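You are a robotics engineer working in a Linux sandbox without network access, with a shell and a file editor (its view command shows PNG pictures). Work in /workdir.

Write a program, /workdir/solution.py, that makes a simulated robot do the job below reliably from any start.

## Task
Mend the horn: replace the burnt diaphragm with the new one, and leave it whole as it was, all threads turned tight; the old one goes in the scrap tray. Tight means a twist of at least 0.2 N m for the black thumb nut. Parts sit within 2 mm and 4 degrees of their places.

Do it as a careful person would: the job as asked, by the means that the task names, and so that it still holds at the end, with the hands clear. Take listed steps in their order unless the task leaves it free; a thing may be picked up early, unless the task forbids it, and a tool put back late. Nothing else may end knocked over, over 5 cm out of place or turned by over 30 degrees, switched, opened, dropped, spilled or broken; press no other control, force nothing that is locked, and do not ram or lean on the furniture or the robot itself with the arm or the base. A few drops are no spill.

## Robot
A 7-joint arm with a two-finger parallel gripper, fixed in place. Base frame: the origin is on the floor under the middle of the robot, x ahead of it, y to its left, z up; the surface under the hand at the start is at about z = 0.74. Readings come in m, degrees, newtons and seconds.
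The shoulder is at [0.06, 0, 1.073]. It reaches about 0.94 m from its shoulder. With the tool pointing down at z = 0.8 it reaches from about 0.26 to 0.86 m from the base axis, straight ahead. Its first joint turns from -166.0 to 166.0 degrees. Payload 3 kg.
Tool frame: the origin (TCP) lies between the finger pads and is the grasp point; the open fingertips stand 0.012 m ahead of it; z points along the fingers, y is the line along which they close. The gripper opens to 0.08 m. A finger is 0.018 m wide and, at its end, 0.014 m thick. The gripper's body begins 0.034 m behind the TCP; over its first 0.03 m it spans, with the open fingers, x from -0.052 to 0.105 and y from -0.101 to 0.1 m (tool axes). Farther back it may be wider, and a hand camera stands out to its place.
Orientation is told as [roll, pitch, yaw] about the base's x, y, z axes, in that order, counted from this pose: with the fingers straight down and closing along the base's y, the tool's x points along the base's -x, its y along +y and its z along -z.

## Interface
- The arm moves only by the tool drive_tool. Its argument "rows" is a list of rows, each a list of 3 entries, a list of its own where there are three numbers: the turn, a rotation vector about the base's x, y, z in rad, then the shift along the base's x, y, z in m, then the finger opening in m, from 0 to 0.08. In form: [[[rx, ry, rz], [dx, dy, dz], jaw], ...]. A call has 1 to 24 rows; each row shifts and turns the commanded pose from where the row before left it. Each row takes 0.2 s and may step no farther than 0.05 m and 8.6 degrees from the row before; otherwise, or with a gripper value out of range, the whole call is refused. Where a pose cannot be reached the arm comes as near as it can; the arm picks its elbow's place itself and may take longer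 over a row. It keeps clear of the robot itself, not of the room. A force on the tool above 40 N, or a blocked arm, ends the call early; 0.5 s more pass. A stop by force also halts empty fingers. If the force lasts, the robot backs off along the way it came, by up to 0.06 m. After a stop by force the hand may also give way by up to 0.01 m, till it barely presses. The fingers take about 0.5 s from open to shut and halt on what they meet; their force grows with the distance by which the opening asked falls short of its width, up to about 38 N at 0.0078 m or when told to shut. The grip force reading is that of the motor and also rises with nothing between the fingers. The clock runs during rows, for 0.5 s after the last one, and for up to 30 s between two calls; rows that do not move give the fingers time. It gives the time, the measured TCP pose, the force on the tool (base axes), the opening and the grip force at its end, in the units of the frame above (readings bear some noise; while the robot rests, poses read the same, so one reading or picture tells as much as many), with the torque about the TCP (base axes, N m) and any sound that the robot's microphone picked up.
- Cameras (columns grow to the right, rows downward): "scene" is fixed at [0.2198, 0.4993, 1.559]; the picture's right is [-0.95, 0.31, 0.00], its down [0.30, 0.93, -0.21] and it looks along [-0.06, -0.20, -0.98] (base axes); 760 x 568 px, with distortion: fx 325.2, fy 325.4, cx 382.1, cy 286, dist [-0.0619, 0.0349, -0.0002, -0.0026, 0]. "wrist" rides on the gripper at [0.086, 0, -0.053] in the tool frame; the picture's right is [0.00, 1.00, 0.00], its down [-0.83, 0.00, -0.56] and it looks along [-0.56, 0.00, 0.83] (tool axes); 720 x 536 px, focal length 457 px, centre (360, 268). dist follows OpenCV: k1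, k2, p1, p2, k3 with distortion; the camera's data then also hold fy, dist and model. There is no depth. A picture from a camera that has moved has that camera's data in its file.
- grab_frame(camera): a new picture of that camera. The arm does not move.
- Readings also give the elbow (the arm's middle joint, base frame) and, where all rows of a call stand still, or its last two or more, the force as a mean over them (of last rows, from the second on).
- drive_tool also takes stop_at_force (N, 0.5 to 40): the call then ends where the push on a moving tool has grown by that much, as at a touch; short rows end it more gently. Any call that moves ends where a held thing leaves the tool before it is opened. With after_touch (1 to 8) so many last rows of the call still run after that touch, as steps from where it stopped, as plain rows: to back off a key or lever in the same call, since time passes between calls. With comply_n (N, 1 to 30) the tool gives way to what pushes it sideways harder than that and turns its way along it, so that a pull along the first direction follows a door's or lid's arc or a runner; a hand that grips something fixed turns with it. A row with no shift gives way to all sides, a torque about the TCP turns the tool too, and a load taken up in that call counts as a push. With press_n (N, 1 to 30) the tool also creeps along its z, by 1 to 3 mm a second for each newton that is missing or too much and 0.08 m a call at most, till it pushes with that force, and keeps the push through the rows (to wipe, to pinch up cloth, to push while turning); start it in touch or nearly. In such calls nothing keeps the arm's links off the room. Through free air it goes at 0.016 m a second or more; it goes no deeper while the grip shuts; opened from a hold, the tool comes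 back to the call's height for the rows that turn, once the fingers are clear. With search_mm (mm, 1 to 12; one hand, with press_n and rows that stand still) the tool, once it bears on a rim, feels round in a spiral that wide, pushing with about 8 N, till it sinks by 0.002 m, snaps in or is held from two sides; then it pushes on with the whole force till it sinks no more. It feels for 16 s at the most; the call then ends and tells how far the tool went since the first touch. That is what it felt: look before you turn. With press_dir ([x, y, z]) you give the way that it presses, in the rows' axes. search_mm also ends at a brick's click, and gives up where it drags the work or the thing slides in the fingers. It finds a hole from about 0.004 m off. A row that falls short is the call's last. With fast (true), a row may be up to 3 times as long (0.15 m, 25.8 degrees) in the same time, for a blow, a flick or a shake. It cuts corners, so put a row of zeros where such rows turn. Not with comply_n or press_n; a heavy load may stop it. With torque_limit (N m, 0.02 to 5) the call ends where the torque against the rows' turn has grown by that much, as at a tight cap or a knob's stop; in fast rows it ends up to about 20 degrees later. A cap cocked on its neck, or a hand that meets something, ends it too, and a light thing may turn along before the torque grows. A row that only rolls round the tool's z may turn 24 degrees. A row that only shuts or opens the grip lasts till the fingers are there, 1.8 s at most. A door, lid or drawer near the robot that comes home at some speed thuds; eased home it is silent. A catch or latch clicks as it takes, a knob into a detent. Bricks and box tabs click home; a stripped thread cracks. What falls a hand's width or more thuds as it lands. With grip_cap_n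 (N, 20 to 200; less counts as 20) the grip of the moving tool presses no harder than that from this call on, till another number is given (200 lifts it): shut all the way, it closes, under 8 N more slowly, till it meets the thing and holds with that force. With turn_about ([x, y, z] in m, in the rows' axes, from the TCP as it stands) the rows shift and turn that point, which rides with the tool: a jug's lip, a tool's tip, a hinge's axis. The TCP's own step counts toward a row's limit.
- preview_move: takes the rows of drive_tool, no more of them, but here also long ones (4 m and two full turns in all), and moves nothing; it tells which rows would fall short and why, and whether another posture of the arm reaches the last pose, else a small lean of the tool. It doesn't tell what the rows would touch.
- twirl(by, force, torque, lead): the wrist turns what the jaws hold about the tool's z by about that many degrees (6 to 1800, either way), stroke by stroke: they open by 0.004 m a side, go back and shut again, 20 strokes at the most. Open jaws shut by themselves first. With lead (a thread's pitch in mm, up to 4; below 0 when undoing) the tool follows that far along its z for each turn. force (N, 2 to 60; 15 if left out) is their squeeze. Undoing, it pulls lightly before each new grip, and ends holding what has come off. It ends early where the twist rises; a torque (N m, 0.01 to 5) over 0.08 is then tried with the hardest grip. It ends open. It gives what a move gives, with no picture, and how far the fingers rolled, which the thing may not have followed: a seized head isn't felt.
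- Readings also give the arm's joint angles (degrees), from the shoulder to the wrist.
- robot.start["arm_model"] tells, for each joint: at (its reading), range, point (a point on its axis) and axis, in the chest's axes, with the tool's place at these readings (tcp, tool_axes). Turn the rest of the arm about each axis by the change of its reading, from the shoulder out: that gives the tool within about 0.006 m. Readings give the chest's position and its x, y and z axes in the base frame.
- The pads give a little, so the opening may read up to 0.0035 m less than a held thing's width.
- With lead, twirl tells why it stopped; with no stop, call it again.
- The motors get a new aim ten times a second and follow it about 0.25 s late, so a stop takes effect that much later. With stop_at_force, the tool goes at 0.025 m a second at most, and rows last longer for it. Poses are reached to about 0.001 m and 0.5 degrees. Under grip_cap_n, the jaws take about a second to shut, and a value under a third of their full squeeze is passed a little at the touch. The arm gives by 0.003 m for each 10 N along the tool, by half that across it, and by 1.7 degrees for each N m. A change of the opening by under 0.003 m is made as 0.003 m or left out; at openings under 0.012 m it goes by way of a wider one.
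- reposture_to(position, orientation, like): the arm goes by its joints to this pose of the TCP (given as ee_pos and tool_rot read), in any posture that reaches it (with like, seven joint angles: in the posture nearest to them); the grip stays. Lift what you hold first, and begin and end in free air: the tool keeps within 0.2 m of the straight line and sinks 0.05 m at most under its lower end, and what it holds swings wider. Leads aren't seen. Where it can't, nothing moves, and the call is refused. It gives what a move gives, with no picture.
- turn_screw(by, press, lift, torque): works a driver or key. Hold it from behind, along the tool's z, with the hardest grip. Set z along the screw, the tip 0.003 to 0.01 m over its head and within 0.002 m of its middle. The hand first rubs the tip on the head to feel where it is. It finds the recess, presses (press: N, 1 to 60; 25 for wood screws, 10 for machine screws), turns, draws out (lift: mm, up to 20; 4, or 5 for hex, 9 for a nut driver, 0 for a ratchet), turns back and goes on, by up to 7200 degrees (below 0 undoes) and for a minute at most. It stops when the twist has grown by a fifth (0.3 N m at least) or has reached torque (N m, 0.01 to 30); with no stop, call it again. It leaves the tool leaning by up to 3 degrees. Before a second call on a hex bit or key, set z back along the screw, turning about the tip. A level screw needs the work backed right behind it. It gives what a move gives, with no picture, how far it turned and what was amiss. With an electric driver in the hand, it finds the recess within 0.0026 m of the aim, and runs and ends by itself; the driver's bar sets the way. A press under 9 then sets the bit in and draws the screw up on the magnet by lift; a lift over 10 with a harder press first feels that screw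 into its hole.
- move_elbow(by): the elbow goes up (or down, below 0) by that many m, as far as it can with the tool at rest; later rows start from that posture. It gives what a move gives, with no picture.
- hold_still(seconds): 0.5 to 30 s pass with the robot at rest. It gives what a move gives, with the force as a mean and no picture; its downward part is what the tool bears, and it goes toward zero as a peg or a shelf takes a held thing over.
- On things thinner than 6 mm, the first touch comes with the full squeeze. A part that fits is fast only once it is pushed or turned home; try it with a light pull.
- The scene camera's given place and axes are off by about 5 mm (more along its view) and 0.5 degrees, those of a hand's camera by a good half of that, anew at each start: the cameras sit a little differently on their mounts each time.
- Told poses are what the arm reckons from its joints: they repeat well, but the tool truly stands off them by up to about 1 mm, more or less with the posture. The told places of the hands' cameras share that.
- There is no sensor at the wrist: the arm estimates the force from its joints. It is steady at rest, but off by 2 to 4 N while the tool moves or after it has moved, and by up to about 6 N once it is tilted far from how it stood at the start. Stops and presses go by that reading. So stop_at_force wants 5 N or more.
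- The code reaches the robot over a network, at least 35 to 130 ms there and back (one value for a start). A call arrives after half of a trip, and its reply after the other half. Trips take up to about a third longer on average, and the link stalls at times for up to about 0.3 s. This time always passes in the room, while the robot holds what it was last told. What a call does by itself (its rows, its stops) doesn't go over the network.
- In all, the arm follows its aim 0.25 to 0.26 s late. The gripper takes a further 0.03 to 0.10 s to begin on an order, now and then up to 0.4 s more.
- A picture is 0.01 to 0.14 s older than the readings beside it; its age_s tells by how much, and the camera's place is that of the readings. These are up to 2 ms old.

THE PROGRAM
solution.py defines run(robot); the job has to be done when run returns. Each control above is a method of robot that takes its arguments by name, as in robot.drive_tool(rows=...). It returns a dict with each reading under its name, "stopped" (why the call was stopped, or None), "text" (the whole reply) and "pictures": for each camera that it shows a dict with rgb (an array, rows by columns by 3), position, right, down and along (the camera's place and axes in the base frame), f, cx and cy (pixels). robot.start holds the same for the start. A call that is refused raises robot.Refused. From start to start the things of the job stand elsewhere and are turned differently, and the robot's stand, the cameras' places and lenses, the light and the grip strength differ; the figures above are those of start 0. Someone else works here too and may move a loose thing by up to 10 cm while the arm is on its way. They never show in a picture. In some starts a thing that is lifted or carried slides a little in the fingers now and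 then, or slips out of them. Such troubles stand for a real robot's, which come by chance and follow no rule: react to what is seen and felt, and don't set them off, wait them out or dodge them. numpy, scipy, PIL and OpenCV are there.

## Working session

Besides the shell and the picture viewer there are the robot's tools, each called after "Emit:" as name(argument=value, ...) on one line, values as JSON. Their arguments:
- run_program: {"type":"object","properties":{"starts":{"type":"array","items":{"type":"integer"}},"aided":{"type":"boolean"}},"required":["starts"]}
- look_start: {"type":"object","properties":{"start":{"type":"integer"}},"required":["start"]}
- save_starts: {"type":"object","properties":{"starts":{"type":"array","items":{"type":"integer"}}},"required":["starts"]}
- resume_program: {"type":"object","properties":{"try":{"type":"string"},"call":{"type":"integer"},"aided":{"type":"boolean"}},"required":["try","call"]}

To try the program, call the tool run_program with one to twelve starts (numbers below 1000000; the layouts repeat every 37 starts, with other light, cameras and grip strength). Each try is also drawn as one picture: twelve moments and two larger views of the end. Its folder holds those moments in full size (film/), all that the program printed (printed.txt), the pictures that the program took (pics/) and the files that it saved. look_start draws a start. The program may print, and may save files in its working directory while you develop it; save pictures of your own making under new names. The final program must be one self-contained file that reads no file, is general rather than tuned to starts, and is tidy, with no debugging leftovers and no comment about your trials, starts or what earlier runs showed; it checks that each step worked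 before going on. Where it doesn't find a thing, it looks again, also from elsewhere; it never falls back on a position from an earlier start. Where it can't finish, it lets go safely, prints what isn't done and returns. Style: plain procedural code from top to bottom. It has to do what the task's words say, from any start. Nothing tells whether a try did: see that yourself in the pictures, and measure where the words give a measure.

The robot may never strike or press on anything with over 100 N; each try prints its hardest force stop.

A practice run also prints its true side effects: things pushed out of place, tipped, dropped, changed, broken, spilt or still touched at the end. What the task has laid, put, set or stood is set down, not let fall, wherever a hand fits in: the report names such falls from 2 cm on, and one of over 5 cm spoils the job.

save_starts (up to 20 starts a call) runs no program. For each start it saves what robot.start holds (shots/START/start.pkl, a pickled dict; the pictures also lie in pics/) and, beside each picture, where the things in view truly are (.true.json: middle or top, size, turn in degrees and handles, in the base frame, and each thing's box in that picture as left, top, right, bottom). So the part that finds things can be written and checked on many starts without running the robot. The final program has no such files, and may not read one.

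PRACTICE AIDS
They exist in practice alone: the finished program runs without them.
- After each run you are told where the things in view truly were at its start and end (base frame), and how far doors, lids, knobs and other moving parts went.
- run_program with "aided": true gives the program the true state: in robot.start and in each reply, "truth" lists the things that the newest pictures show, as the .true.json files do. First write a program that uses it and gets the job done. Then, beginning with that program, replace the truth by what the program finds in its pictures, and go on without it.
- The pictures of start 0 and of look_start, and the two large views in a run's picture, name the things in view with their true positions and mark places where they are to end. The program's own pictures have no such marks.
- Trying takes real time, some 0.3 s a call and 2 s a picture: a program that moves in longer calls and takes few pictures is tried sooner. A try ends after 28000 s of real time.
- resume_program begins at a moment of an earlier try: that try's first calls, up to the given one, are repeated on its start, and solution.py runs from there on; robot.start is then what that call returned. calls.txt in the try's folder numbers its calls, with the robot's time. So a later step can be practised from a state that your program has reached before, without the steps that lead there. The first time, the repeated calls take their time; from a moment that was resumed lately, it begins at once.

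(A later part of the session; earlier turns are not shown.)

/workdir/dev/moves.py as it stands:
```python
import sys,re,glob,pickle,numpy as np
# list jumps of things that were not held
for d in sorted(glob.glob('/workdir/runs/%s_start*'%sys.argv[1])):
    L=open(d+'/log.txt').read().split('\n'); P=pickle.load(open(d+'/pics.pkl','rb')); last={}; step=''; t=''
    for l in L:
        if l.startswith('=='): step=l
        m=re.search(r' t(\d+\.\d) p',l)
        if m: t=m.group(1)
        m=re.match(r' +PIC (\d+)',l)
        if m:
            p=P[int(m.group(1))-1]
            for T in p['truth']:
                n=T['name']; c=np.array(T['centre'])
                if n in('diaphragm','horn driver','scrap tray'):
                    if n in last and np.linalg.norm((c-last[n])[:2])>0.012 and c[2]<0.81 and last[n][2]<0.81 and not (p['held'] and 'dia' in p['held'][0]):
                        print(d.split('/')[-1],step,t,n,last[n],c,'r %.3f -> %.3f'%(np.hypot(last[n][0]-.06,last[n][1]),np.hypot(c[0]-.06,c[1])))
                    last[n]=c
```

```bash
cd /workdir; ls; ls runs | tail -30; wc -l src/*.py; python3 dev/moves.py 023
```

```text
__pycache__
body.py
dev
lib0.py
mont.py
ortho.py
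pics
runs
shots
solution.py
src
src_017
start0
tab.py
tab.txt
tab2.py
view
014_start7
015_start11
015_start22
015_start3
015_start5
016_start11
016_start22
016_start3
016_start5
017_start0
017_start13
017_start15
017_start16
017_start20
017_start28
017_start29
017_start32
017_start35
017_start4
017_start5
017_start8
018_start5
019_start5
020_start5
021_start5
022_start5
023_start13
023_start15
023_start4
023_start8
  158 src/1_head.py
  130 src/2_motion.py
  253 src/3_vision.py
  273 src/4_scene.py
  544 src/5_parts.py
   83 src/6_main.py
   42 src/dbg.py
   23 src/survey_test.py
 1506 total
```

```bash
cd /workdir; cat src/1_head.py src/dbg.py src/2_motion.py
```

```text
"""Mend the horn driver.

Undo the three thumb nuts, lift the cover, put the burnt diaphragm in the scrap tray, seat the new
one, put the cover back and turn the nuts tight. Parts are found by fitting their outlines to
pictures. Lengths are in m, angles in rad.
"""
from itertools import chain
from types import SimpleNamespace

import cv2
import numpy as np
from scipy import ndimage
from scipy.spatial.transform import Rotation

# ---------------------------------------------------------------- the robot and the parts

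DEG = np.pi / 180
UP = np.array([0.0, 0.0, 1.0])
DOWN = np.diag([-1.0, 1.0, -1.0])       # tool axes with the fingers straight down
SHOULDER = np.array([0.06, 0.0, 1.073])
UPPER_ARM, FOREARM = 0.3265, 0.3925
CAMERA = np.array([0.086, 0.0, -0.054])  # wrist camera and its line of sight, tool frame
SIGHT = np.array([-0.5633, 0.0, 0.8263])
HAND_CORNERS = np.array([(-0.052, 0, -0.046), (0.105, 0, -0.056)])  # they bound how far it can pitch
WRIST_RADIUS = 0.052
FINGERTIP = 0.012
NO_LEAN = np.zeros(3)
SIDES = np.arange(-80, 181, 10) * DEG     # the hand's yaws, counted from the arm's bearing
PITCHES = np.arange(-44, 61, 2) * DEG
TRAVEL = 0.185                           # the TCP's height over the bench that clears the horn

# A shape is a list of upright cylinders (x, y, radius, bottom, top, edges that show), measured
# from the middle of the part's underside. Edges: b bottom rim, t top rim, s sides.
STUDS = [(0.046 * np.cos(a), 0.046 * np.sin(a)) for a in np.array([0, 120, 240]) * DEG]
PLATE, COVER_TOP, STUD_TOP, PEG_TOP = 0.092, 0.114, 0.123, 0.136
BODY = [(0, 0, 0.088, 0, 0.0047, "t"), (0, 0, 0.057, 0.05, 0.086, "")]
PLATE_RIM = [(0, 0, 0.0555, 0.086, PLATE, "t")]
BOSS = [(0, 0, 0.0184, PLATE, 0.0981, "bts")]
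NUT = [(0, 0, 0.01277, 0.0052, 0.016, "bts"), (0, 0, 0.0028, 0.016, 0.016, "t")]
COLLAR = [(0, 0, 0.009, 0, 0.0052, "bs"), (0, 0, 0.004, 0, 0, "b")]
RING = [(0, 0, 0.029, 0, 0.0113, "bts"), (0, 0, 0.019, 0.012, 0.012, "t")]
DOME = [(0, 0, 0.006, 0.012, 0.018, ""), (0, 0, 0.019, 0, 0, "b")]
COVER = [(0, 0, 0.0558, 0, 0.0214, "bts"), (0, 0, 0.0084, 0.022, 0.0429, "bts")]
HOLES = [(x, y, 0.0037, 0.022, 0.022, "t") for x, y in STUDS]
TRAY_SIZE, TRAY_RIM, TRAY_FLOOR = (0.13, 0.11), 0.025, 0.004
THREAD_PITCH = 0.001

S = SimpleNamespace()                    # what is known of the robot and the bench


class Part(SimpleNamespace):
    """A loose part; two parts are never the same, however alike."""
    __eq__ = object.__eq__


class Trouble(Exception):
    """A step did not work; it may be tried again."""


def new_part(name, shape, width, waist, grip, opening, seat):
    """A loose part. It is this wide at its waist, where the fingers hold it; grip is the TCP's
    height over its underside then, and seat its place on the horn."""
    return Part(name=name, shape=shape, radius=shape[0][2], width=width, waist=waist, grip=grip, opening=opening,
                seat=np.array(seat), pos=None, rot=np.eye(3), spot=None, mounted=True, lost=False)


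# ---------------------------------------------------------------- geometry

def turn(vector):
    return Rotation.from_rotvec(vector).as_matrix()


def swing(a, b):
    """The shortest rotation vector that takes the unit vector a to b."""
    axis = np.cross(a, b)
    size = np.linalg.norm(axis)
    return axis * np.arctan2(size, a @ b) / size if size > 1e-9 else np.zeros(3)


def wrap(angle, period=2 * np.pi):
    return (angle + period / 2) % period - period / 2


def heading(angle):
    return np.array([np.cos(angle), np.sin(angle), 0.0])


def azimuth(vector):
    return np.arctan2(vector[1], vector[0])


def bearing(point):
    return azimuth(point - SHOULDER)


def apart(a, b):
    """The level distance between points."""
    return np.linalg.norm((a - b)[..., :2], axis=-1)


def at_height(point, z):
    return np.array([point[0], point[1], z])


def tool_axes(yaw, lean):
    """The tool, turned about the upright by yaw and then leant by a level rotation vector."""
    return turn(lean) @ turn(yaw * UP) @ DOWN


def pitched(yaw, pitch):
    """The lean about the line along which the fingers close."""
    return pitch * heading(yaw + 90 * DEG)


def finger_depth(pitch):
    """How far the fingers' lowest corner lies under the TCP."""
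    return FINGERTIP * np.cos(pitch) + 0.009 * abs(np.sin(pitch))


def arm_at(pos, axes):
    """The arm for this pose of the tool, with its elbow up: how much farther it could stretch, how far
    its wrist bends down, the roll of its last joint, and points inside its wrist and forearm."""
    back = middle = pos - 0.207 * axes[:, 2]
    for _ in range(3):
        line = middle - SHOULDER
        length, left = np.linalg.norm(line), heading(azimuth(line) + 90 * DEG)
        dip = np.arccos(min((FOREARM ** 2 + length ** 2 - UPPER_ARM ** 2) / (2 * FOREARM * length), 1)) + 12 * DEG
        forearm = (np.cos(dip) * line + np.sin(dip) * np.cross(left, line)) / length
        across = np.cross(forearm, axes[:, 2])
        axle = across / np.copysign(np.linalg.norm(across), across @ left)
        middle = back + 0.088 * np.cross(axle, axes[:, 2])
    return SimpleNamespace(
        spare=UPPER_ARM + FOREARM - np.linalg.norm(middle - SHOULDER), bend=np.arcsin(across @ left),
        roll=np.arctan2(axle @ axes[:, 0], axle @ axes[:, 1]),
        points=middle + np.array([(0, 0), (0.04, 0), (0.075, 0), (0.075, -0.05), (0.07, -0.1)]) @ [axle, forearm])


def extent(part, rot):
    """The heights of a turned part's lowest and highest points over the middle of its underside."""
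    rise, spread = rot[2, 2], np.hypot(*rot[:2, 2])
    heights = [z * rise + r * spread for _, _, radius, *ends, _ in part.shape for z in ends for r in (-radius, radius)]
    return min(heights), max(heights)


def resting(part, point, rot):
    """Where a turned part is when it lies at this point of a level surface."""
    return at_height(point - part.waist * rot[:, 2], point[2] - extent(part, rot)[0])


def foot_of(part):
    """The point under a part's waist, as low as the part's lowest point."""
    return at_height(part.pos + part.waist * part.rot[:, 2], part.pos[2] + extent(part, part.rot)[0])


def upright(part):
    return not part.lost and part.rot[2, 2] > np.cos(1 * DEG)


import pickle,os
LOG=open('log.txt','w')
def note(*a):
    out=[]
    for v in a:
        if isinstance(v,dict) and 'ee_pos' in v:
            snd=[l for l in v['text'].split('\n') if 'sound' in l or 'heard' in l]
            out.append('t%.1f p%s r%s F%s T%s w%.4f g%.0f J%s %s %s'%(v['time'],v['ee_pos'],v['tool_rot'],v['contact_force'],v['ft_torque'],v['gripper_width'],v['finger_force'],[int(j) for j in v['joint angles']],v['stopped'] or '',snd or ''))
        elif isinstance(v,np.ndarray): out.append(str(np.round(v,4).tolist()))
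        elif isinstance(v,float): out.append('%.4g'%v)
        else: out.append(str(v))
    line=' '.join(out); LOG.write(line+'\n'); LOG.flush()
    if line.startswith('=='): dump_state()
D=SimpleNamespace(calls=0,dumps=0,truth=[],fault=None)
def pack():
    d={k:v for k,v in vars(S).items() if k not in ('robot','reading','nuts','cover','old','new','parts','held')}
    return dict(S=d,parts=[dict(vars(p)) for p in S.parts],held=None if S.held is None else [p is S.held for p in S.parts].index(True))
def unpack(st):
    vars(S).update(st['S'])
    for p,q in zip(S.parts,st['parts']): vars(p).update({k:v for k,v in q.items() if k in ('pos','rot','spot','mounted','lost','strokes')})
    S.held=None if st['held'] is None else S.parts[st['held']]
def dump_state():
    pickle.dump(pack(),open('state_%d.pkl'%D.calls,'wb')); LOG.write(' state call %d\n'%D.calls)
def hook(robot):
    grab=robot.grab_frame; cnt=[0]; PICS=[]
    def g(camera):
        r=grab(camera=camera); cnt[0]+=1; D.calls+=1
        note("    PIC",cnt[0],'held',S.held and S.held.name)
        T=[t for t in r.get('truth',[]) if 'centre' in t and t['name'] in ('horn driver','driver cover','black thumb nut','diaphragm','burnt diaphragm','scrap tray')]
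        D.truth=T
        if T: note('      truth',' '.join('%s%s y%d t%d;'%(t['name'].split()[-1 if 'horn' not in t['name'] and 'burnt' not in t['name'] else 0][:4],t['centre'],t['yaw'],t['tilt']) for t in T))
        PICS.append(dict(ee=(S.reading['ee_pos'],S.reading['tool_rot']),cam=S.camera,width=S.width,held=S.held and (S.held.name,S.held_pos,S.held_rot),truth=T,horn=(getattr(S,'horn_pos',None),getattr(S,'horn_rot',None)),mounted=[p.mounted for p in S.parts],pos=[p.pos for p in S.parts],rot=[p.rot for p in S.parts],bench=S.bench,tray=(S.tray_pos,getattr(S,'tray_yaw',0))))
        pickle.dump(PICS,open('pics.pkl','wb'))
        return r
    def counted(k):
        def f(**kw):
            if k=='drive_tool' and D.fault: kw=D.fault(kw)
            r=getattr(robot,k)(**kw); D.calls+=1; return r
        return f
    class W:
        def __getattr__(s,k): return g if k=='grab_frame' else counted(k) if k in ('drive_tool','twirl','move_elbow','reposture_to','hold_still','preview_move') else getattr(robot,k)
    S.robot=W()
# ---------------------------------------------------------------- moving

def take_reading(reading):
    S.reading = reading
    S.pos, S.width = np.array(reading["ee_pos"]), reading["gripper_width"]
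    S.axes = Rotation.from_euler("xyz", reading["tool_rot"], degrees=True).as_matrix() @ DOWN
    S.lean = swing(-UP, S.axes[:, 2])
    rough_yaw = bearing(S.pos) - reading["joint angles"][6] * DEG
    S.yaw = rough_yaw + wrap(azimuth(-turn(-S.lean) @ S.axes[:, 0]) - rough_yaw)
    if S.held is not None and S.width < 0.4 * S.held.width:
        part, S.held = S.held, None
        part.pos, part.rot, part.lost = at_height(S.pos, S.bench), S.axes @ S.held_rot, True
        raise Trouble(f"the {part.name} slipped out of the fingers")
    return reading


def row(rotation=(0, 0, 0), shift=(0, 0, 0), jaw=None):
    return [[float(v) for v in rotation], [float(v) for v in shift], float(S.jaw if jaw is None else jaw)]


def drive(rows, **options):
    """Run rows; returns why they were stopped, or None."""
    for first in range(0, len(rows), 24):
        batch = rows[first:first + 24]
        reading = S.robot.drive_tool(rows=batch, **options)
        note("   drive", len(batch), options, reading)
        S.jaw = batch[-1][2]
        take_reading(reading)
        if reading["stopped"]:
            return reading["stopped"]
    return None


def path_to(pos, yaw, lean, step):
    """Rows from the present pose to another; they swing round the robot, not across it."""
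    start, end = S.pos - SHOULDER, pos - SHOULDER
    sweep = wrap(azimuth(end) - azimuth(start))
    radii = np.hypot(*start[:2]), np.hypot(*end[:2])
    length = np.linalg.norm([sweep * max(radii), radii[1] - radii[0], end[2] - start[2]])
    angle = np.hypot(yaw - S.yaw, np.linalg.norm(lean - S.lean))
    count = int(max(length / step, angle / (7.5 * DEG))) + 1
    poses = [(np.interp(t, (0, 1), radii) * heading(azimuth(start) + t * sweep)
              + t * (end[2] - start[2]) * UP,
              tool_axes(S.yaw + t * (yaw - S.yaw), S.lean + t * (lean - S.lean)))
             for t in np.linspace(0, 1, count + 1)]
    return [row(Rotation.from_matrix(b[1] @ a[1].T).as_rotvec(), b[0] - a[0]) for a, b in zip(poses, poses[1:])]


def move(pos, yaw=None, lean=None, jaw=None):
    """A move through free air."""
    yaw, lean = S.yaw if yaw is None else yaw, S.lean if lean is None else lean
    S.jaw = S.jaw if jaw is None else jaw
    step = 0.04 if S.held is None else 0.03
    for _ in range(int(abs(yaw - S.yaw) / (100 * DEG))):
        rows = path_to(pos, yaw, lean, step)
        drive(rows[:int(len(rows) * 80 * DEG / max(abs(yaw - S.yaw), 80 * DEG))] + [row()])
        raise_elbow()
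    stopped = drive(path_to(pos, yaw, lean, step) + [row()])
    if np.linalg.norm(S.pos - pos) > 0.006:
        raise Trouble(f"the arm fell short: {stopped}")


def line_up(pos, yaw, lean):
    """A move that is corrected until the measured pose agrees."""
    move(pos, yaw, lean)
    for _ in range(4):
        if apart(S.pos, pos) < 0.0004 and np.hypot(yaw - S.yaw, np.linalg.norm(lean - S.lean)) < 0.5 * DEG:
            break
        move(S.pos + 0.6 * (pos - S.pos), S.yaw + 0.6 * (yaw - S.yaw), S.lean + 0.6 * (lean - S.lean))


def feel_to(pos, force=6):
    """A slow straight move that ends at a touch; tells whether it did."""
    count = int(np.linalg.norm(pos - S.pos) / 0.004) + 1
    return bool(drive([row(shift=(pos - S.pos) / count)] * count, stop_at_force=force))


def lower_to(pos):
    """Go down where nothing should be in the way."""
    if feel_to(pos, 9) and S.pos[2] > pos[2] + 0.002:
        raise Trouble("the hand met something on its way down")


def set_jaw(opening):
    drive([row(jaw=opening)] * 2)


def raise_elbow():
    """Turning the wrist lets the elbow drift sideways; bring it back up."""
    if abs(S.reading["joint angles"][2]) > 25:
        take_reading(S.robot.move_elbow(by=0.3))
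        note("   elbow", S.reading)


def lean_to_reach(pos):
    """The least outward lean with which the tool reaches pos."""
    for angle in np.arange(0, 40, 0.25) * DEG:
        lean = pitched(bearing(pos), -angle)
        if arm_at(pos, tool_axes(0, lean)).spare > 0.008:
            break
    return lean


def travel(pos, yaw, lean=NO_LEAN, jaw=None):
    """Go to a pose by way of a height that clears the horn."""
    if apart(S.pos, pos) > 0.02 or abs(yaw - S.yaw) > 20 * DEG:
        level = S.bench + TRAVEL
        if S.pos[2] < level - 0.005:
            move(at_height(S.pos, level))
        if pos[2] < level - 0.005:
            move(at_height(pos, level), yaw, lean, jaw)
    if pos[2] < S.bench + 0.12 < S.pos[2]:
        move(at_height(pos, S.bench + 0.13), yaw, lean, jaw)
        raise_elbow()
        lower_to(pos)
    else:
        move(pos, yaw, lean, jaw)


def look_at(point, distance, yaw, pitch=0.0):
    """A wrist picture with point in its middle, or as near to that as the arm reaches."""
    lean = pitched(yaw, pitch)
    axes = tool_axes(yaw, lean)
    pos = point - axes @ (CAMERA + distance * SIGHT)
    while arm_at(pos, axes).spare < 0.015 and apart(pos, SHOULDER) > 0.3:
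        pos = pos - 0.005 * heading(bearing(pos))
    travel(pos, yaw, lean)
    return wrist_view()
```

```bash
cd /workdir; cat src/3_vision.py src/4_scene.py
```

```text
# ---------------------------------------------------------------- seeing

def make_view(picture):
    """A camera model with the picture's colours and edges."""
    left, _, right = np.linalg.svd(np.array([picture[k] for k in ("right", "down", "along")]).T)
    log = np.log(picture["rgb"].astype(np.float32) + 12)
    smooth = cv2.GaussianBlur(log, (0, 0), 1.0)
    return SimpleNamespace(
        eye=np.array(picture["position"], float), axes=left @ right, dist=picture.get("dist"),
        focal=np.array([picture["f"], picture.get("fy", picture["f"])]),
        centre=np.array([picture["cx"], picture["cy"]]) - 0.5, log=log,
        dx=cv2.Sobel(smooth, -1, 1, 0, scale=1 / 8), dy=cv2.Sobel(smooth, -1, 0, 1, scale=1 / 8),
        clear=np.ones(log.shape[:2], np.uint8))


def corrected(view, error):
    """The view with its camera shifted and turned by six small numbers, in its own axes."""
    return SimpleNamespace(**{**vars(view), "eye": view.eye + view.axes @ error[:3],
                              "axes": view.axes @ turn(error[3:])})


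def project(view, points):
    q = (points - view.eye) @ view.axes
    flat = q[..., :2] / np.maximum(q[..., 2:], 1e-3)
    if view.dist is not None:
        k1, k2, p1, p2, k3 = view.dist
        x, y = np.moveaxis(np.clip(flat, -1.6, 1.6), -1, 0)
        r2 = x * x + y * y
        gain = 1 + r2 * (k1 + r2 * (k2 + r2 * k3))
        flat = np.stack([x * gain + 2 * p1 * x * y + p2 * (r2 + 2 * x * x),
                         y * gain + p1 * (r2 + 2 * y * y) + 2 * p2 * x * y], -1)
    return np.clip(flat * view.focal + view.centre, -5000, 5000)


def sample(image, pixels):
    """The image's values at a list or a grid of pixels; zero outside of it."""
    if pixels.ndim == 2:
        return sample(image, pixels[None])[0]
    return cv2.remap(image, pixels.astype(np.float32), None, cv2.INTER_LINEAR)


def hidden_by(view, solids):
    """The view with what lies behind these convex sets of points masked out."""
    clear = view.clear.copy()
    for points in solids:
        cv2.fillConvexPoly(clear, cv2.convexHull(project(view, points).astype(np.int32)), 0)
    return SimpleNamespace(**{**vars(view), "clear": clear})


def rim(radius, z, count=32):
    a = np.linspace(0, 2 * np.pi, count, endpoint=False)
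    return np.stack([radius * np.cos(a), radius * np.sin(a), np.full(count, z)], 1)


def wrist_view():
    """A new picture from the hand, placed by the tool's pose, with the fingers masked out."""
    picture = S.robot.grab_frame(camera="wrist")["pictures"]["wrist"]
    view = corrected(make_view({**picture, "position": S.pos + S.axes @ CAMERA}), S.camera)
    half = S.width / 2
    pad = [(half - 0.001, 0.014), (half + 0.016, 0.014), (half + 0.018, -0.011), (half - 0.001, -0.011)]
    link = [(half + 0.002, -0.008), (half + 0.018, -0.004), (half + 0.04, -0.034), (half + 0.012, -0.034)]
    fingers = [np.array([(x, side * y, z) for x in (-0.011, 0.011) for y, z in piece])
               for side in (-1, 1) for piece in (pad, link)]
    return hidden_by(view, [S.pos + points @ S.axes.T for points in fingers])


def past_held(view):
    """The view with the part in the hand masked out."""
    if S.held is None:
        return view
    pos, rot = S.pos + S.axes @ S.held_pos, S.axes @ S.held_rot
    radius, bottom, top = S.held.shape[0][2:5]
    points = np.vstack([rim(radius + 0.002, bottom - 0.002), rim(radius + 0.002, top + 0.002)])
    return hidden_by(view, [pos + points @ rot.T])


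def outline(shape, eye):
    """The points on a shape's edges that show from eye, with their tangents."""
    points, tangents = [], []
    for x, y, radius, bottom, top, edges in shape:
        for z in [z for edge, z in (("b", bottom), ("t", top)) if edge in edges]:
            ring = rim(radius, z, max(24, int(radius / 0.0003)))
            points.append(ring + [x, y, 0])
            tangents.append(np.cross(UP, ring) / radius)
        away = np.hypot(eye[0] - x, eye[1] - y)
        if "s" in edges and away > 1.2 * radius:
            levels = np.arange(bottom + 0.0015, top - 0.001, 0.0015)
            for side in (-1, 1):
                angle = azimuth(eye - [x, y, 0]) + side * np.arccos(radius / away)
                points.append([x, y, 0] + radius * heading(angle) + levels[:, None] * UP)
                tangents.append(np.tile(UP, (len(levels), 1)))
    points, tangents = np.vstack(points), np.vstack(tangents)
    ray = eye - points
    shows = np.ones(len(points), bool)
    for x, y, radius, bottom, top, _ in shape:
        if top > bottom:
            ends = (np.array([[bottom + 2e-4], [top - 2e-4]]) - points[:, 2]) / (ray[:, 2] + 1e-9)
            first, last = np.clip(np.sort(ends, axis=0), 0, 1)
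            off = points[:, :2] - [x, y]
            t = np.clip(-(off * ray[:, :2]).sum(1) / (ray[:, :2] ** 2).sum(1), first, last)
            miss = np.linalg.norm(off + t[:, None] * ray[:, :2], axis=1)
            shows &= (last <= first) | (miss > radius - 2e-4)
    return points[shows], tangents[shows]


def drawn(view, shape, pos, rot):
    """The points of a shape's outline that are in view, with their pixels and the outline's normals there."""
    points, tangents = outline(shape, (view.eye - pos) @ rot)
    pixels = project(view, pos + points @ rot.T)
    step = project(view, pos + (points + 1e-4 * tangents) @ rot.T) - pixels
    normals = step[:, ::-1] * [1, -1] / (np.linalg.norm(step, axis=1)[:, None] + 1e-9)
    seen = sample(view.clear, pixels) > 0
    return points[seen], pixels[seen], normals[seen]


def nearest_edges(view, pixels, normals, reach):
    """For each pixel, the best edge within reach along its normal, and how clear that edge is."""
    steps = np.arange(-reach - 1, reach + 1.01, 0.5)
    line = pixels[:, None] + steps[:, None] * normals[:, None]
    dx, dy = sample(view.dx, line), sample(view.dy, line)
    nx, ny = normals[:, None, :1], normals[:, None, 1:]
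    across, along = ((dx * nx + dy * ny) ** 2).mean(2), ((dy * nx - dx * ny) ** 2).mean(2)
    clarity = np.maximum(across - along, 0) / (across + along + 0.02 ** 2)
    power = np.sqrt(across)
    peak = (power[:, 2:-2] >= power[:, 1:-3]) & (power[:, 2:-2] >= power[:, 3:-1])
    merit = peak * (clarity * power ** 0.3 * np.exp(-0.5 * (steps / reach) ** 2))[:, 2:-2]
    i, j = np.arange(len(pixels)), merit.argmax(1) + 2
    before, top, after = power[i, j - 2], power[i, j], power[i, j + 2]
    fine = np.clip(0.5 * (after - before) / np.maximum(2 * top - before - after, 1e-6), -0.5, 0.5)
    return pixels + (steps[j] + fine)[:, None] * normals, clarity[i, j] * (merit.max(1) > 0)


def fit(views, shape, pos, rot, give, camera_give=0.0, pivot=0.0, reach=10):
    """Fit a shape's outline to pictures, starting from a pose.

    give tells how far the pose may be off: three shifts and three turns, in the shape's axes,
    about the point pivot over its underside. The score is the share of the outline that was seen.
    """
    give = np.concatenate([give, np.broadcast_to(camera_give, 6)])
    free = np.flatnonzero(give)

    def placed(x):
        new_rot = rot @ turn(x[3:6])
        return pos + rot @ (x[:3] + pivot * UP) - pivot * new_rot[:, 2], new_rot

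    def misses(x, matches):
        p, r = placed(x)
        return np.concatenate([((project(corrected(view, x[6:]), p + points @ r.T) - edges) * normals).sum(1)
                               for view, points, normals, edges, _ in matches])

    x = np.zeros(12)
    for span in (reach, 0.6 * reach, 0.4 * reach, 3, 2, 2):
        span = max(2, round(span))
        p, r = placed(x)
        matches = []
        for view in views:
            moved = corrected(view, x[6:])
            points, pixels, normals = drawn(moved, shape, p, r)
            if len(points) >= 20:
                matches.append((view, points, normals, *nearest_edges(moved, pixels, normals, span)))
        if not matches:
            return SimpleNamespace(pos=pos, rot=rot, camera=np.zeros(6), score=0.0, count=0)
        clarity = np.concatenate([match[4] for match in matches])
        miss = misses(x, matches)
        slopes = np.stack([misses(x + 1e-3 * give * (np.arange(12) == i), matches) - miss for i in free], 1) / 1e-3
        change = np.zeros(len(free))
        for _ in range(6):
            weight = 0.3 * clarity / (1 + ((miss + slopes @ change) / (0.3 * span)) ** 2)
            change = np.linalg.solve(slopes.T @ (weight[:, None] * slopes) + np.eye(len(free)),
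                                     -slopes.T @ (weight * miss) - x[free] / give[free])
        x[free] += change * give[free]
    p, r = placed(x)
    score = np.mean(clarity * (np.abs(misses(x, matches)) < 1.5))
    return SimpleNamespace(pos=p, rot=r, camera=x[6:], score=float(score), count=len(clarity))


def level_grid(centre, span, cell):
    """A square of points round centre, at its height; rows run along y, columns along x."""
    steps = np.arange(-round(span / cell), round(span / cell) + 1) * cell
    x, y = np.meshgrid(steps, steps)
    return centre + np.stack([x, y, 0 * x], -1)


def from_above(view, grid):
    """The picture's log colours at the grid's points, and where it shows them."""
    pixels = project(view, grid)
    return sample(view.log, pixels), sample(view.clear, pixels) > 0


def circle_votes(view, grid, cell, radius):
    """How well a level circle round each of the grid's points lies on edges."""
    colours, seen = from_above(view, grid)
    colours = cv2.GaussianBlur(colours, (0, 0), 0.7)
    seen = ndimage.binary_erosion(seen, iterations=3)
    dx, dy = cv2.Sobel(colours, -1, 1, 0, scale=1 / 8), cv2.Sobel(colours, -1, 0, 1, scale=1 / 8)
    weight = seen / ((dx * dx + dy * dy).mean(2) + 0.025 ** 2)
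    x, y, _ = np.moveaxis(level_grid(np.zeros(3), radius + 3 * cell, cell), -1, 0)
    ring = np.exp(-0.5 * ((np.hypot(x, y) - radius) / (0.7 * cell)) ** 2)
    ring, angle = ring / ring.sum(), 2 * np.arctan2(y, x)
    return (cv2.filter2D((dx * dx - dy * dy).mean(2) * weight, -1, ring * np.cos(angle))
            + cv2.filter2D((2 * dx * dy).mean(2) * weight, -1, ring * np.sin(angle)))


def peaks(votes, gap, count):
    """The indices of the highest local maxima, best first."""
    found = np.argwhere((votes == ndimage.maximum_filter(votes, 2 * gap + 1)) & (votes > 0))
    return sorted(map(tuple, found), key=lambda index: -votes[index])[:count]


def likely_poses(views, shape, centre, span, cell, count):
    """Upright poses within span of centre where the shape's top rims lie on edges, best first."""
    grid = level_grid(centre, span + shape[0][2] + 4 * cell, cell)
    rims = [(x, y, radius, top) for x, y, radius, _, top, edges in shape if "t" in edges and radius > 2 * cell]
    votes = {(radius, z): sum(circle_votes(view, grid + z * UP, cell, radius) for view in views)
             for radius, z in {r[2:] for r in rims}}
    yaws = np.arange(0, 120 if any(r[0] for r in rims) else 1, 4) * DEG
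    best, best_yaw = np.zeros(grid.shape[:2]), np.zeros(grid.shape[:2])
    for yaw in yaws:
        total = 0
        for x, y, radius, z in rims:
            shift = np.round(turn(yaw * UP) @ [x, y, 0] / cell).astype(int)
            total = total + np.roll(votes[radius, z], (-shift[1], -shift[0]), (0, 1)) * radius ** 0.3
        best_yaw[total > best] = yaw
        best = np.maximum(best, total)
    best[apart(grid, centre) > span] = 0
    return [(grid[i], turn(best_yaw[i] * UP)) for i in peaks(best, round(0.012 / cell), count)]


def best_fits(views, shape, poses, shifts, give, pivot):
    """Try each pose at each shift, and fit the shape from the few that lie best on edges."""
    grains, starts = [], []
    for view in views:
        xx, yy, xy = (view.dx ** 2).mean(2), (view.dy ** 2).mean(2), (view.dx * view.dy).mean(2)
        grains.append(cv2.GaussianBlur(np.dstack([xx - yy, 2 * xy]) / (xx + yy + 0.02 ** 2)[..., None], (0, 0), 1.2))
    for pos, rot in poses:
        votes = np.zeros(len(shifts))
        for view, grain in zip(views, grains):
            _, pixels, normals = drawn(view, shape, pos, rot)
            if len(pixels) >= 20:
                moves = project(view, pos + shifts) - project(view, pos)
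                x, y = normals[::3].T
                along = sample(grain, pixels[::3] + moves[:, None]) * np.stack([x * x - y * y, 2 * x * y], 1)
                votes += along.sum(2).mean(1)
        starts.append((votes.max(), pos + shifts[votes.argmax()], rot))
    starts.sort(key=lambda start: -start[0])
    return [fit(views, shape, pos, rot, give, pivot=pivot, reach=4) for _, pos, rot in starts[:4 * len(views)]]


def raised(shape, offset):
    return [(x + offset[0], y + offset[1], radius, bottom + offset[2], top + offset[2], edges)
            for x, y, radius, bottom, top, edges in shape]


# ---------------------------------------------------------------- the horn, the bench and the tray

def horn_shape():
    """The horn with what is mounted on it."""
    if S.cover.mounted:
        shape, stud_foot = BODY + raised([COVER[0][:5] + ("t",), COVER[1]], S.cover.seat), COVER_TOP
    else:
        middle = raised(RING, S.new.seat) if S.old.mounted or S.new.mounted else BOSS
        shape, stud_foot = BODY + PLATE_RIM + middle, PLATE
    for nut in S.nuts:
        stud = [(*nut.seat[:2], 0.003, stud_foot, STUD_TOP - 0.001, "ts")]
        shape = shape + (raised(NUT, nut.seat) if nut.mounted else stud)
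    return shape


def seat_of(part):
    return S.horn_pos + S.horn_rot @ part.seat


def like_turn(rot, near):
    """Of the three like turns of a thing with three studs or holes, the one nearest to near."""
    return rot @ turn(120 * DEG * np.round(wrap(azimuth(near[:, 0]) - azimuth(rot[:, 0])) / (120 * DEG)) * UP)


def search_horn(views, centre, span, cell, give):
    shape = horn_shape()
    fits = [fit(views, shape, pos, rot, give, pivot=COVER_TOP, reach=reach)
            for pos, rot in likely_poses(views, shape, centre, span, cell, 3) for reach in (10, 20)]
    return max([f for f in fits if f.score > 0.45 and f.count > 200], key=lambda f: f.score, default=None)


def see_horn(view):
    """Update the horn's pose from a close picture; if it has been moved, find it again."""
    give = [0.002, 0.002, 0.001, 0.2 * DEG, 0.2 * DEG, 2 * DEG]
    found = fit([past_held(view)], horn_shape(), S.horn_pos, S.horn_rot, give, pivot=COVER_TOP)
    note("  horn", found.score, found.count, (found.pos + COVER_TOP * found.rot[:, 2] - COVER_TOP * UP - S.horn_pos) * 1e3)
    moved = found.score < 0.45
    for side in (0, 50, -40):
        if found is not None and found.score >= 0.45:
            break
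        view = look_at(S.horn_pos + 0.06 * UP, 0.36, bearing(S.horn_pos) + side * DEG)
        found = search_horn([past_held(view)], S.horn_pos, 0.15, 0.0015, give)
    if found is None:
        raise Trouble("the horn is not to be seen")
    S.horn_pos = at_height(found.pos + COVER_TOP * found.rot[:, 2], S.bench)
    S.horn_rot = like_turn(turn(azimuth(found.rot[:, 0]) * UP), S.horn_rot)
    if moved:
        raise Trouble("the horn had to be looked for again")


def overview(angle, out=0.52):
    """A picture of the bench from high up, at this bearing and this far out."""
    travel(at_height(SHOULDER + out * heading(angle), S.bench + 0.39), angle, pitched(angle, 8 * DEG))
    return wrist_view()


def find_horn():
    """Look with the hand where the fixed camera suggests the horn, else all round."""
    scene = make_view(S.robot.start["pictures"]["scene"])
    guesses = likely_poses([scene], horn_shape(), at_height(SHOULDER, S.bench), 0.9, 0.003, 2)
    angles = [bearing(pos) for pos, _ in guesses] + [a * DEG for a in (50, 85, 15, -20, -55, -90)]
    for angle in angles:
        found = search_horn([overview(angle)], at_height(SHOULDER + 0.65 * heading(angle), S.bench),
                            0.35, 0.002, [0.005, 0.005, 0.01, 0, 0, 5 * DEG])
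        if found is not None:
            S.horn_pos, S.horn_rot = at_height(found.pos, S.bench), found.rot
            return
    raise Trouble("the horn was not found")


def calibrate():
    """Look at the horn from four sides and touch its peg: that gives its pose, the bench's height
    and how the hand's camera sits on its mount. Returns the pictures."""
    views, terms, places = [], [], []
    for side in (180, 100, 20, -60):
        view = look_at(S.horn_pos + 0.125 * UP, 0.17, bearing(S.horn_pos) + side * DEG)
        found = search_horn([view], S.horn_pos, 0.03, 0.0015, [0.01, 0.01, 0.01, 0, 0, 5 * DEG])
        note("  calibration view", found and found.score, found and found.pos)
        if found is not None:
            views.append(view)
            terms.append(np.hstack([np.eye(3)[:, :2], -view.axes]))
            places.append(found.pos)
            rot = found.rot
    if len(views) < 3:
        raise Trouble("the horn is not where it was seen")
    guess = np.linalg.lstsq(np.vstack(terms), np.concatenate(np.array(places) - S.bench * UP), rcond=None)[0]
    peg = at_height(guess, S.bench + PEG_TOP + FINGERTIP)
    travel(peg + 0.025 * UP, bearing(peg), jaw=0.0)
    if not feel_to(peg - 0.02 * UP) or abs(S.pos[2] - peg[2]) > 0.015:
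        raise Trouble("the cover's peg was not felt")
    higher = S.pos[2] - peg[2]
    S.bench += higher
    move(S.pos + 0.03 * UP)
    rough = np.concatenate([guess[2:] + higher * views[0].axes[2], np.zeros(3)])
    views = [corrected(view, rough) for view in views]
    found = fit(views, horn_shape(), at_height(guess, S.bench), rot, [0.003, 0.003, 0, 0, 0, 2 * DEG],
                [0.003] * 3 + [0.4 * DEG] * 3)
    note("calibrated", found.score, found.pos, (rough + found.camera) * 1e3)
    if found.score < 0.55:
        raise Trouble("the pictures of the horn do not agree")
    S.horn_pos, S.horn_rot, S.camera = found.pos, found.rot, S.camera + rough + found.camera
    return [corrected(view, found.camera) for view in views]


def past_horn(view):
    """The view with the horn and the part in the hand masked out."""
    flare = np.vstack([rim(0.092, 0), rim(0.06, 0.05)])
    body = np.vstack([rim(0.064, 0.02), rim(0.064, PEG_TOP)])
    return hidden_by(past_held(view), [S.horn_pos + flare, S.horn_pos + body])


def map_bench(views):
    """Mark where the bench is bare, and where leaflets or the speaker beyond the tray stand up from it."""
    cell = 0.004
    grid = level_grid(S.horn_pos, 0.52, cell)
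    ring = np.abs(apart(grid, S.horn_pos) - 0.13) < 0.035
    layers = []
    for view in views:
        colours, seen = from_above(past_horn(view), grid)
        red, green, blue = np.moveaxis(cv2.GaussianBlur(colours, (0, 0), 0.8), -1, 0)
        layers.append((np.stack([green, red - blue, green - (red + blue) / 2], -1),
                       ndimage.binary_erosion(seen, iterations=2)))
    usual = np.median(np.vstack([tones[seen & ring] for tones, seen in layers]), axis=0)
    bare, paper, wood = np.zeros((3, *ring.shape), bool)
    for tones, seen in layers:
        light, warm, tint = np.moveaxis(tones - usual, -1, 0)
        plain = (np.abs(warm) < 0.055) & (np.abs(tint) < 0.04) & (np.hypot(*np.gradient(light)) < 0.06)
        labels, _ = ndimage.label(ndimage.binary_opening(seen & plain))
        bare |= np.isin(labels, labels[(ring | bare) & (labels > 0)])
        paper |= ndimage.binary_opening(seen & (light > 0.2) & (warm > 0.05) & (warm < 0.19))
        wood |= ndimage.binary_opening(seen & (light > 0.15) & (warm >= 0.19) & (tint > -0.04), iterations=2)
    S.grid, S.cell, S.bare = grid, cell, bare
    beside = ndimage.binary_dilation(bare, iterations=7) & ~ndimage.binary_dilation(bare)
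    speaker = wood & (apart(grid, S.tray_pos) < apart(grid, S.horn_pos))
    S.tall = np.vstack([walls(grid[paper & ~wood & beside][::3], 0.16, 0.03),
                        walls(grid[speaker & beside][::2], 0.095, 0.03)])


def see_tray(view):
    """Update the tray's pose if the picture shows all of it."""
    grid = level_grid(at_height(S.horn_pos, S.bench), 0.5, 0.002)
    footprint = np.ones(grid.shape[:2], bool)
    for z in (0.0, TRAY_RIM):
        colours, seen = from_above(past_held(view), grid + z * UP)
        blue = ndimage.binary_opening(seen & (colours[..., 2] - colours[..., 0] > 0.45), iterations=2)
        labels, count = ndimage.label(blue)
        if count == 0:
            return False
        cells = np.argwhere(labels == np.bincount(labels[blue]).argmax())[:, ::-1]
        footprint &= cv2.fillConvexPoly(np.zeros(blue.shape, np.uint8), cv2.convexHull(cells.astype(np.int32)), 1) > 0
    if footprint.sum() < 100:
        return False
    centre, sides, angle = cv2.minAreaRect(grid[footprint][:, :2].astype(np.float32))
    note("  tray", np.array(centre), np.array(sides), angle)
    if np.abs(np.sort(sides)[::-1] - TRAY_SIZE).max() > 0.012:
        return False
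    S.tray_pos, S.tray_yaw = at_height(centre, S.bench), (angle + 90 * (sides[1] > sides[0])) * DEG
    return True


def find_tray():
    """Look for the tray where it was, then all round; returns the picture that shows it."""
    yaws = [] if S.tray_pos is None else [bearing(S.tray_pos) + side * DEG for side in (0, 50, -50)]
    for view in chain((look_at(S.tray_pos + 0.08 * heading(yaw), 0.46, yaw) for yaw in yaws),
                      (overview(bearing(S.horn_pos) + side * DEG) for side in (22, 0, 44, -22, -44))):
        if see_tray(view):
            return view
    raise Trouble("the scrap tray was not found")


def in_tray(point, margin=0.0):
    return S.tray_pos is not None and bool(np.all(
        np.abs(((point - S.tray_pos) @ turn(S.tray_yaw * UP))[:2]) < np.array(TRAY_SIZE) / 2 - margin))


# ---------------------------------------------------------------- room for the hand

def loose_parts(but):
    return [p for p in S.parts if p is not but and p is not S.held and not p.mounted and p.pos is not None]


def walls(points, height, step):
    return np.vstack([points + z * UP for z in np.arange(height, 0, -step)])


def obstacles(part):
    """Points on the known things round about, but for this part."""
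    horn = [(0, 0, 0.088, 0, 0.008), (0, 0, 0.07, 0, 0.02), (0, 0, 0.058, 0, PLATE)]
    horn += [(x, y, 0.003, PLATE, STUD_TOP) for x, y in STUDS]
    horn += [c[:5] for p in S.parts if p.mounted and p is not part for c in raised(p.shape, p.seat)]
    solids = [(S.horn_pos, S.horn_rot, c) for c in horn]
    solids += [(p.pos, p.rot, c[:5]) for p in loose_parts(part) for c in p.shape]
    points = [pos + walls(rim(radius, bottom, int(radius / 0.0015) + 6) + [x, y, 0], top - bottom, 0.01) @ rot.T
              for pos, rot, (x, y, radius, bottom, top) in solids if top > bottom]
    if S.tray_pos is not None:
        edge = rim(1, 0, 80)
        edge = edge / np.abs(edge).max(1, keepdims=True) * [TRAY_SIZE[0] / 2 - 0.003, TRAY_SIZE[1] / 2 - 0.003, 0]
        points.append(S.tray_pos + walls(edge, TRAY_RIM, 0.01) @ turn(S.tray_yaw * UP).T)
    return np.vstack(points)


def hand_boxes(opening):
    """The hand as boxes (low corner, high corner) in the tool frame; the fingers come last."""
    half = opening / 2
    return np.array([[(-0.052, -0.101, -0.13), (0.052, 0.101, -0.034)],
                     [(0.0, -0.05, -0.11), (0.106, 0.05, -0.034)],
                     [(-0.09, -0.05, -0.28), (0.05, 0.05, -0.11)],
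                     [(-0.011, half + 0.005, -0.034), (0.011, half + 0.03, -0.012)],
                     [(-0.011, -half - 0.03, -0.034), (0.011, -half - 0.005, -0.012)],
                     [(-0.009, half, -0.034), (0.009, half + 0.014, FINGERTIP)],
                     [(-0.009, -half - 0.014, -0.034), (0.009, -half, FINGERTIP)]])


def gaps(points, boxes):
    """Each box's distance from the nearest of the points; below zero if one is inside."""
    if len(points) == 0:
        return np.ones(len(boxes))
    out = np.maximum(boxes[:, None, 0] - points, points - boxes[:, None, 1])
    return (np.linalg.norm(np.maximum(out, 0), axis=2) + np.minimum(out.max(2), 0)).min(1)


def plan_hand(part, opening, options, sweep=None):
    """The best way for the hand among options (cost, floor, TCP, yaw, pitch), or None if none fits.

    Lack of room adds to the cost, and so does being like a way that has failed. With sweep, the
    hand needs room to move by that much as well.
    """
    boxes, known, best = hand_boxes(opening), obstacles(part), None
    if sweep is not None:
        known = np.vstack([known - share * sweep for share in (0, 0.33, 0.67, 1)])
    for cost, floor, pos, yaw, pitch in sorted(options, key=lambda option: option[0]):
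        if best is not None and cost > best.cost:
            break
        axes = tool_axes(yaw, pitched(yaw, pitch))
        if (pos + HAND_CORNERS @ axes.T)[:, 2].min() < floor[2] + 0.004:
            continue
        arm, plain_roll = arm_at(pos, axes), bearing(pos) - yaw
        if (arm.spare < 0.004 or arm.bend < 3 * DEG < abs(pitch)
                or not -195 * DEG < plain_roll + wrap(arm.roll - plain_roll) < 100 * DEG):
            continue
        rooms = []
        for points in (known, S.tall):
            points = points[(apart(points, pos) < 0.4) & (points[:, 2] > floor[2] + 0.003)]
            to_wrist = np.linalg.norm(points[:, None] - arm.points, axis=2).min(initial=1)
            rooms.append(np.append(gaps((points - pos) @ axes, boxes), to_wrist - WRIST_RADIUS))
        cost += (np.maximum(1 - np.array(rooms) / 0.025, 0) ** 2).sum(1) @ [1.0, 0.7]
        cost += 3 * sum(apart(way.pos, pos) < 0.03 and abs(way.yaw - yaw) < 25 * DEG
                        and abs(way.pitch - pitch) < 15 * DEG for way in S.failed)
        if rooms[0].min() > 0.001 and (best is None or cost < best.cost):
            best = SimpleNamespace(cost=cost, floor=floor, pos=pos, yaw=yaw, pitch=pitch)
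    return best


def free_spots(part):
    """Bare places on the bench for a part, away from the edges and other things, each with a cost."""
    bare = S.bare.copy()
    for other in S.parts:
        for place in (other.spot, other.pos if other in loose_parts(part) else None):
            if other is not part and place is not None:
                far = apart(place, SHOULDER) > 0.78
                bare &= apart(S.grid, place) > (0.17 if far else other.radius)
    room = ndimage.distance_transform_edt(bare) * S.cell - part.radius
    to_horn, to_robot = apart(S.grid, S.horn_pos), apart(S.grid, SHOULDER)
    merit = 3 * np.minimum(room, 0.05) + 2 * np.minimum(to_horn, 0.19) - 0.25 * to_horn
    merit[(room < 0.012) | (to_horn < 0.1 + part.radius) | (to_robot < 0.36) | (to_robot > 0.76)] = 0
    for point in S.tall[::30]:
        merit[apart(S.grid, point) < 0.12] *= 0.9
    spots = [(-10 * merit[index], at_height(S.grid[index], S.bench)) for index in peaks(merit, 3, 12)]
    if not spots:
        raise Trouble(f"there is no free place for the {part.name}")
    return spots
```

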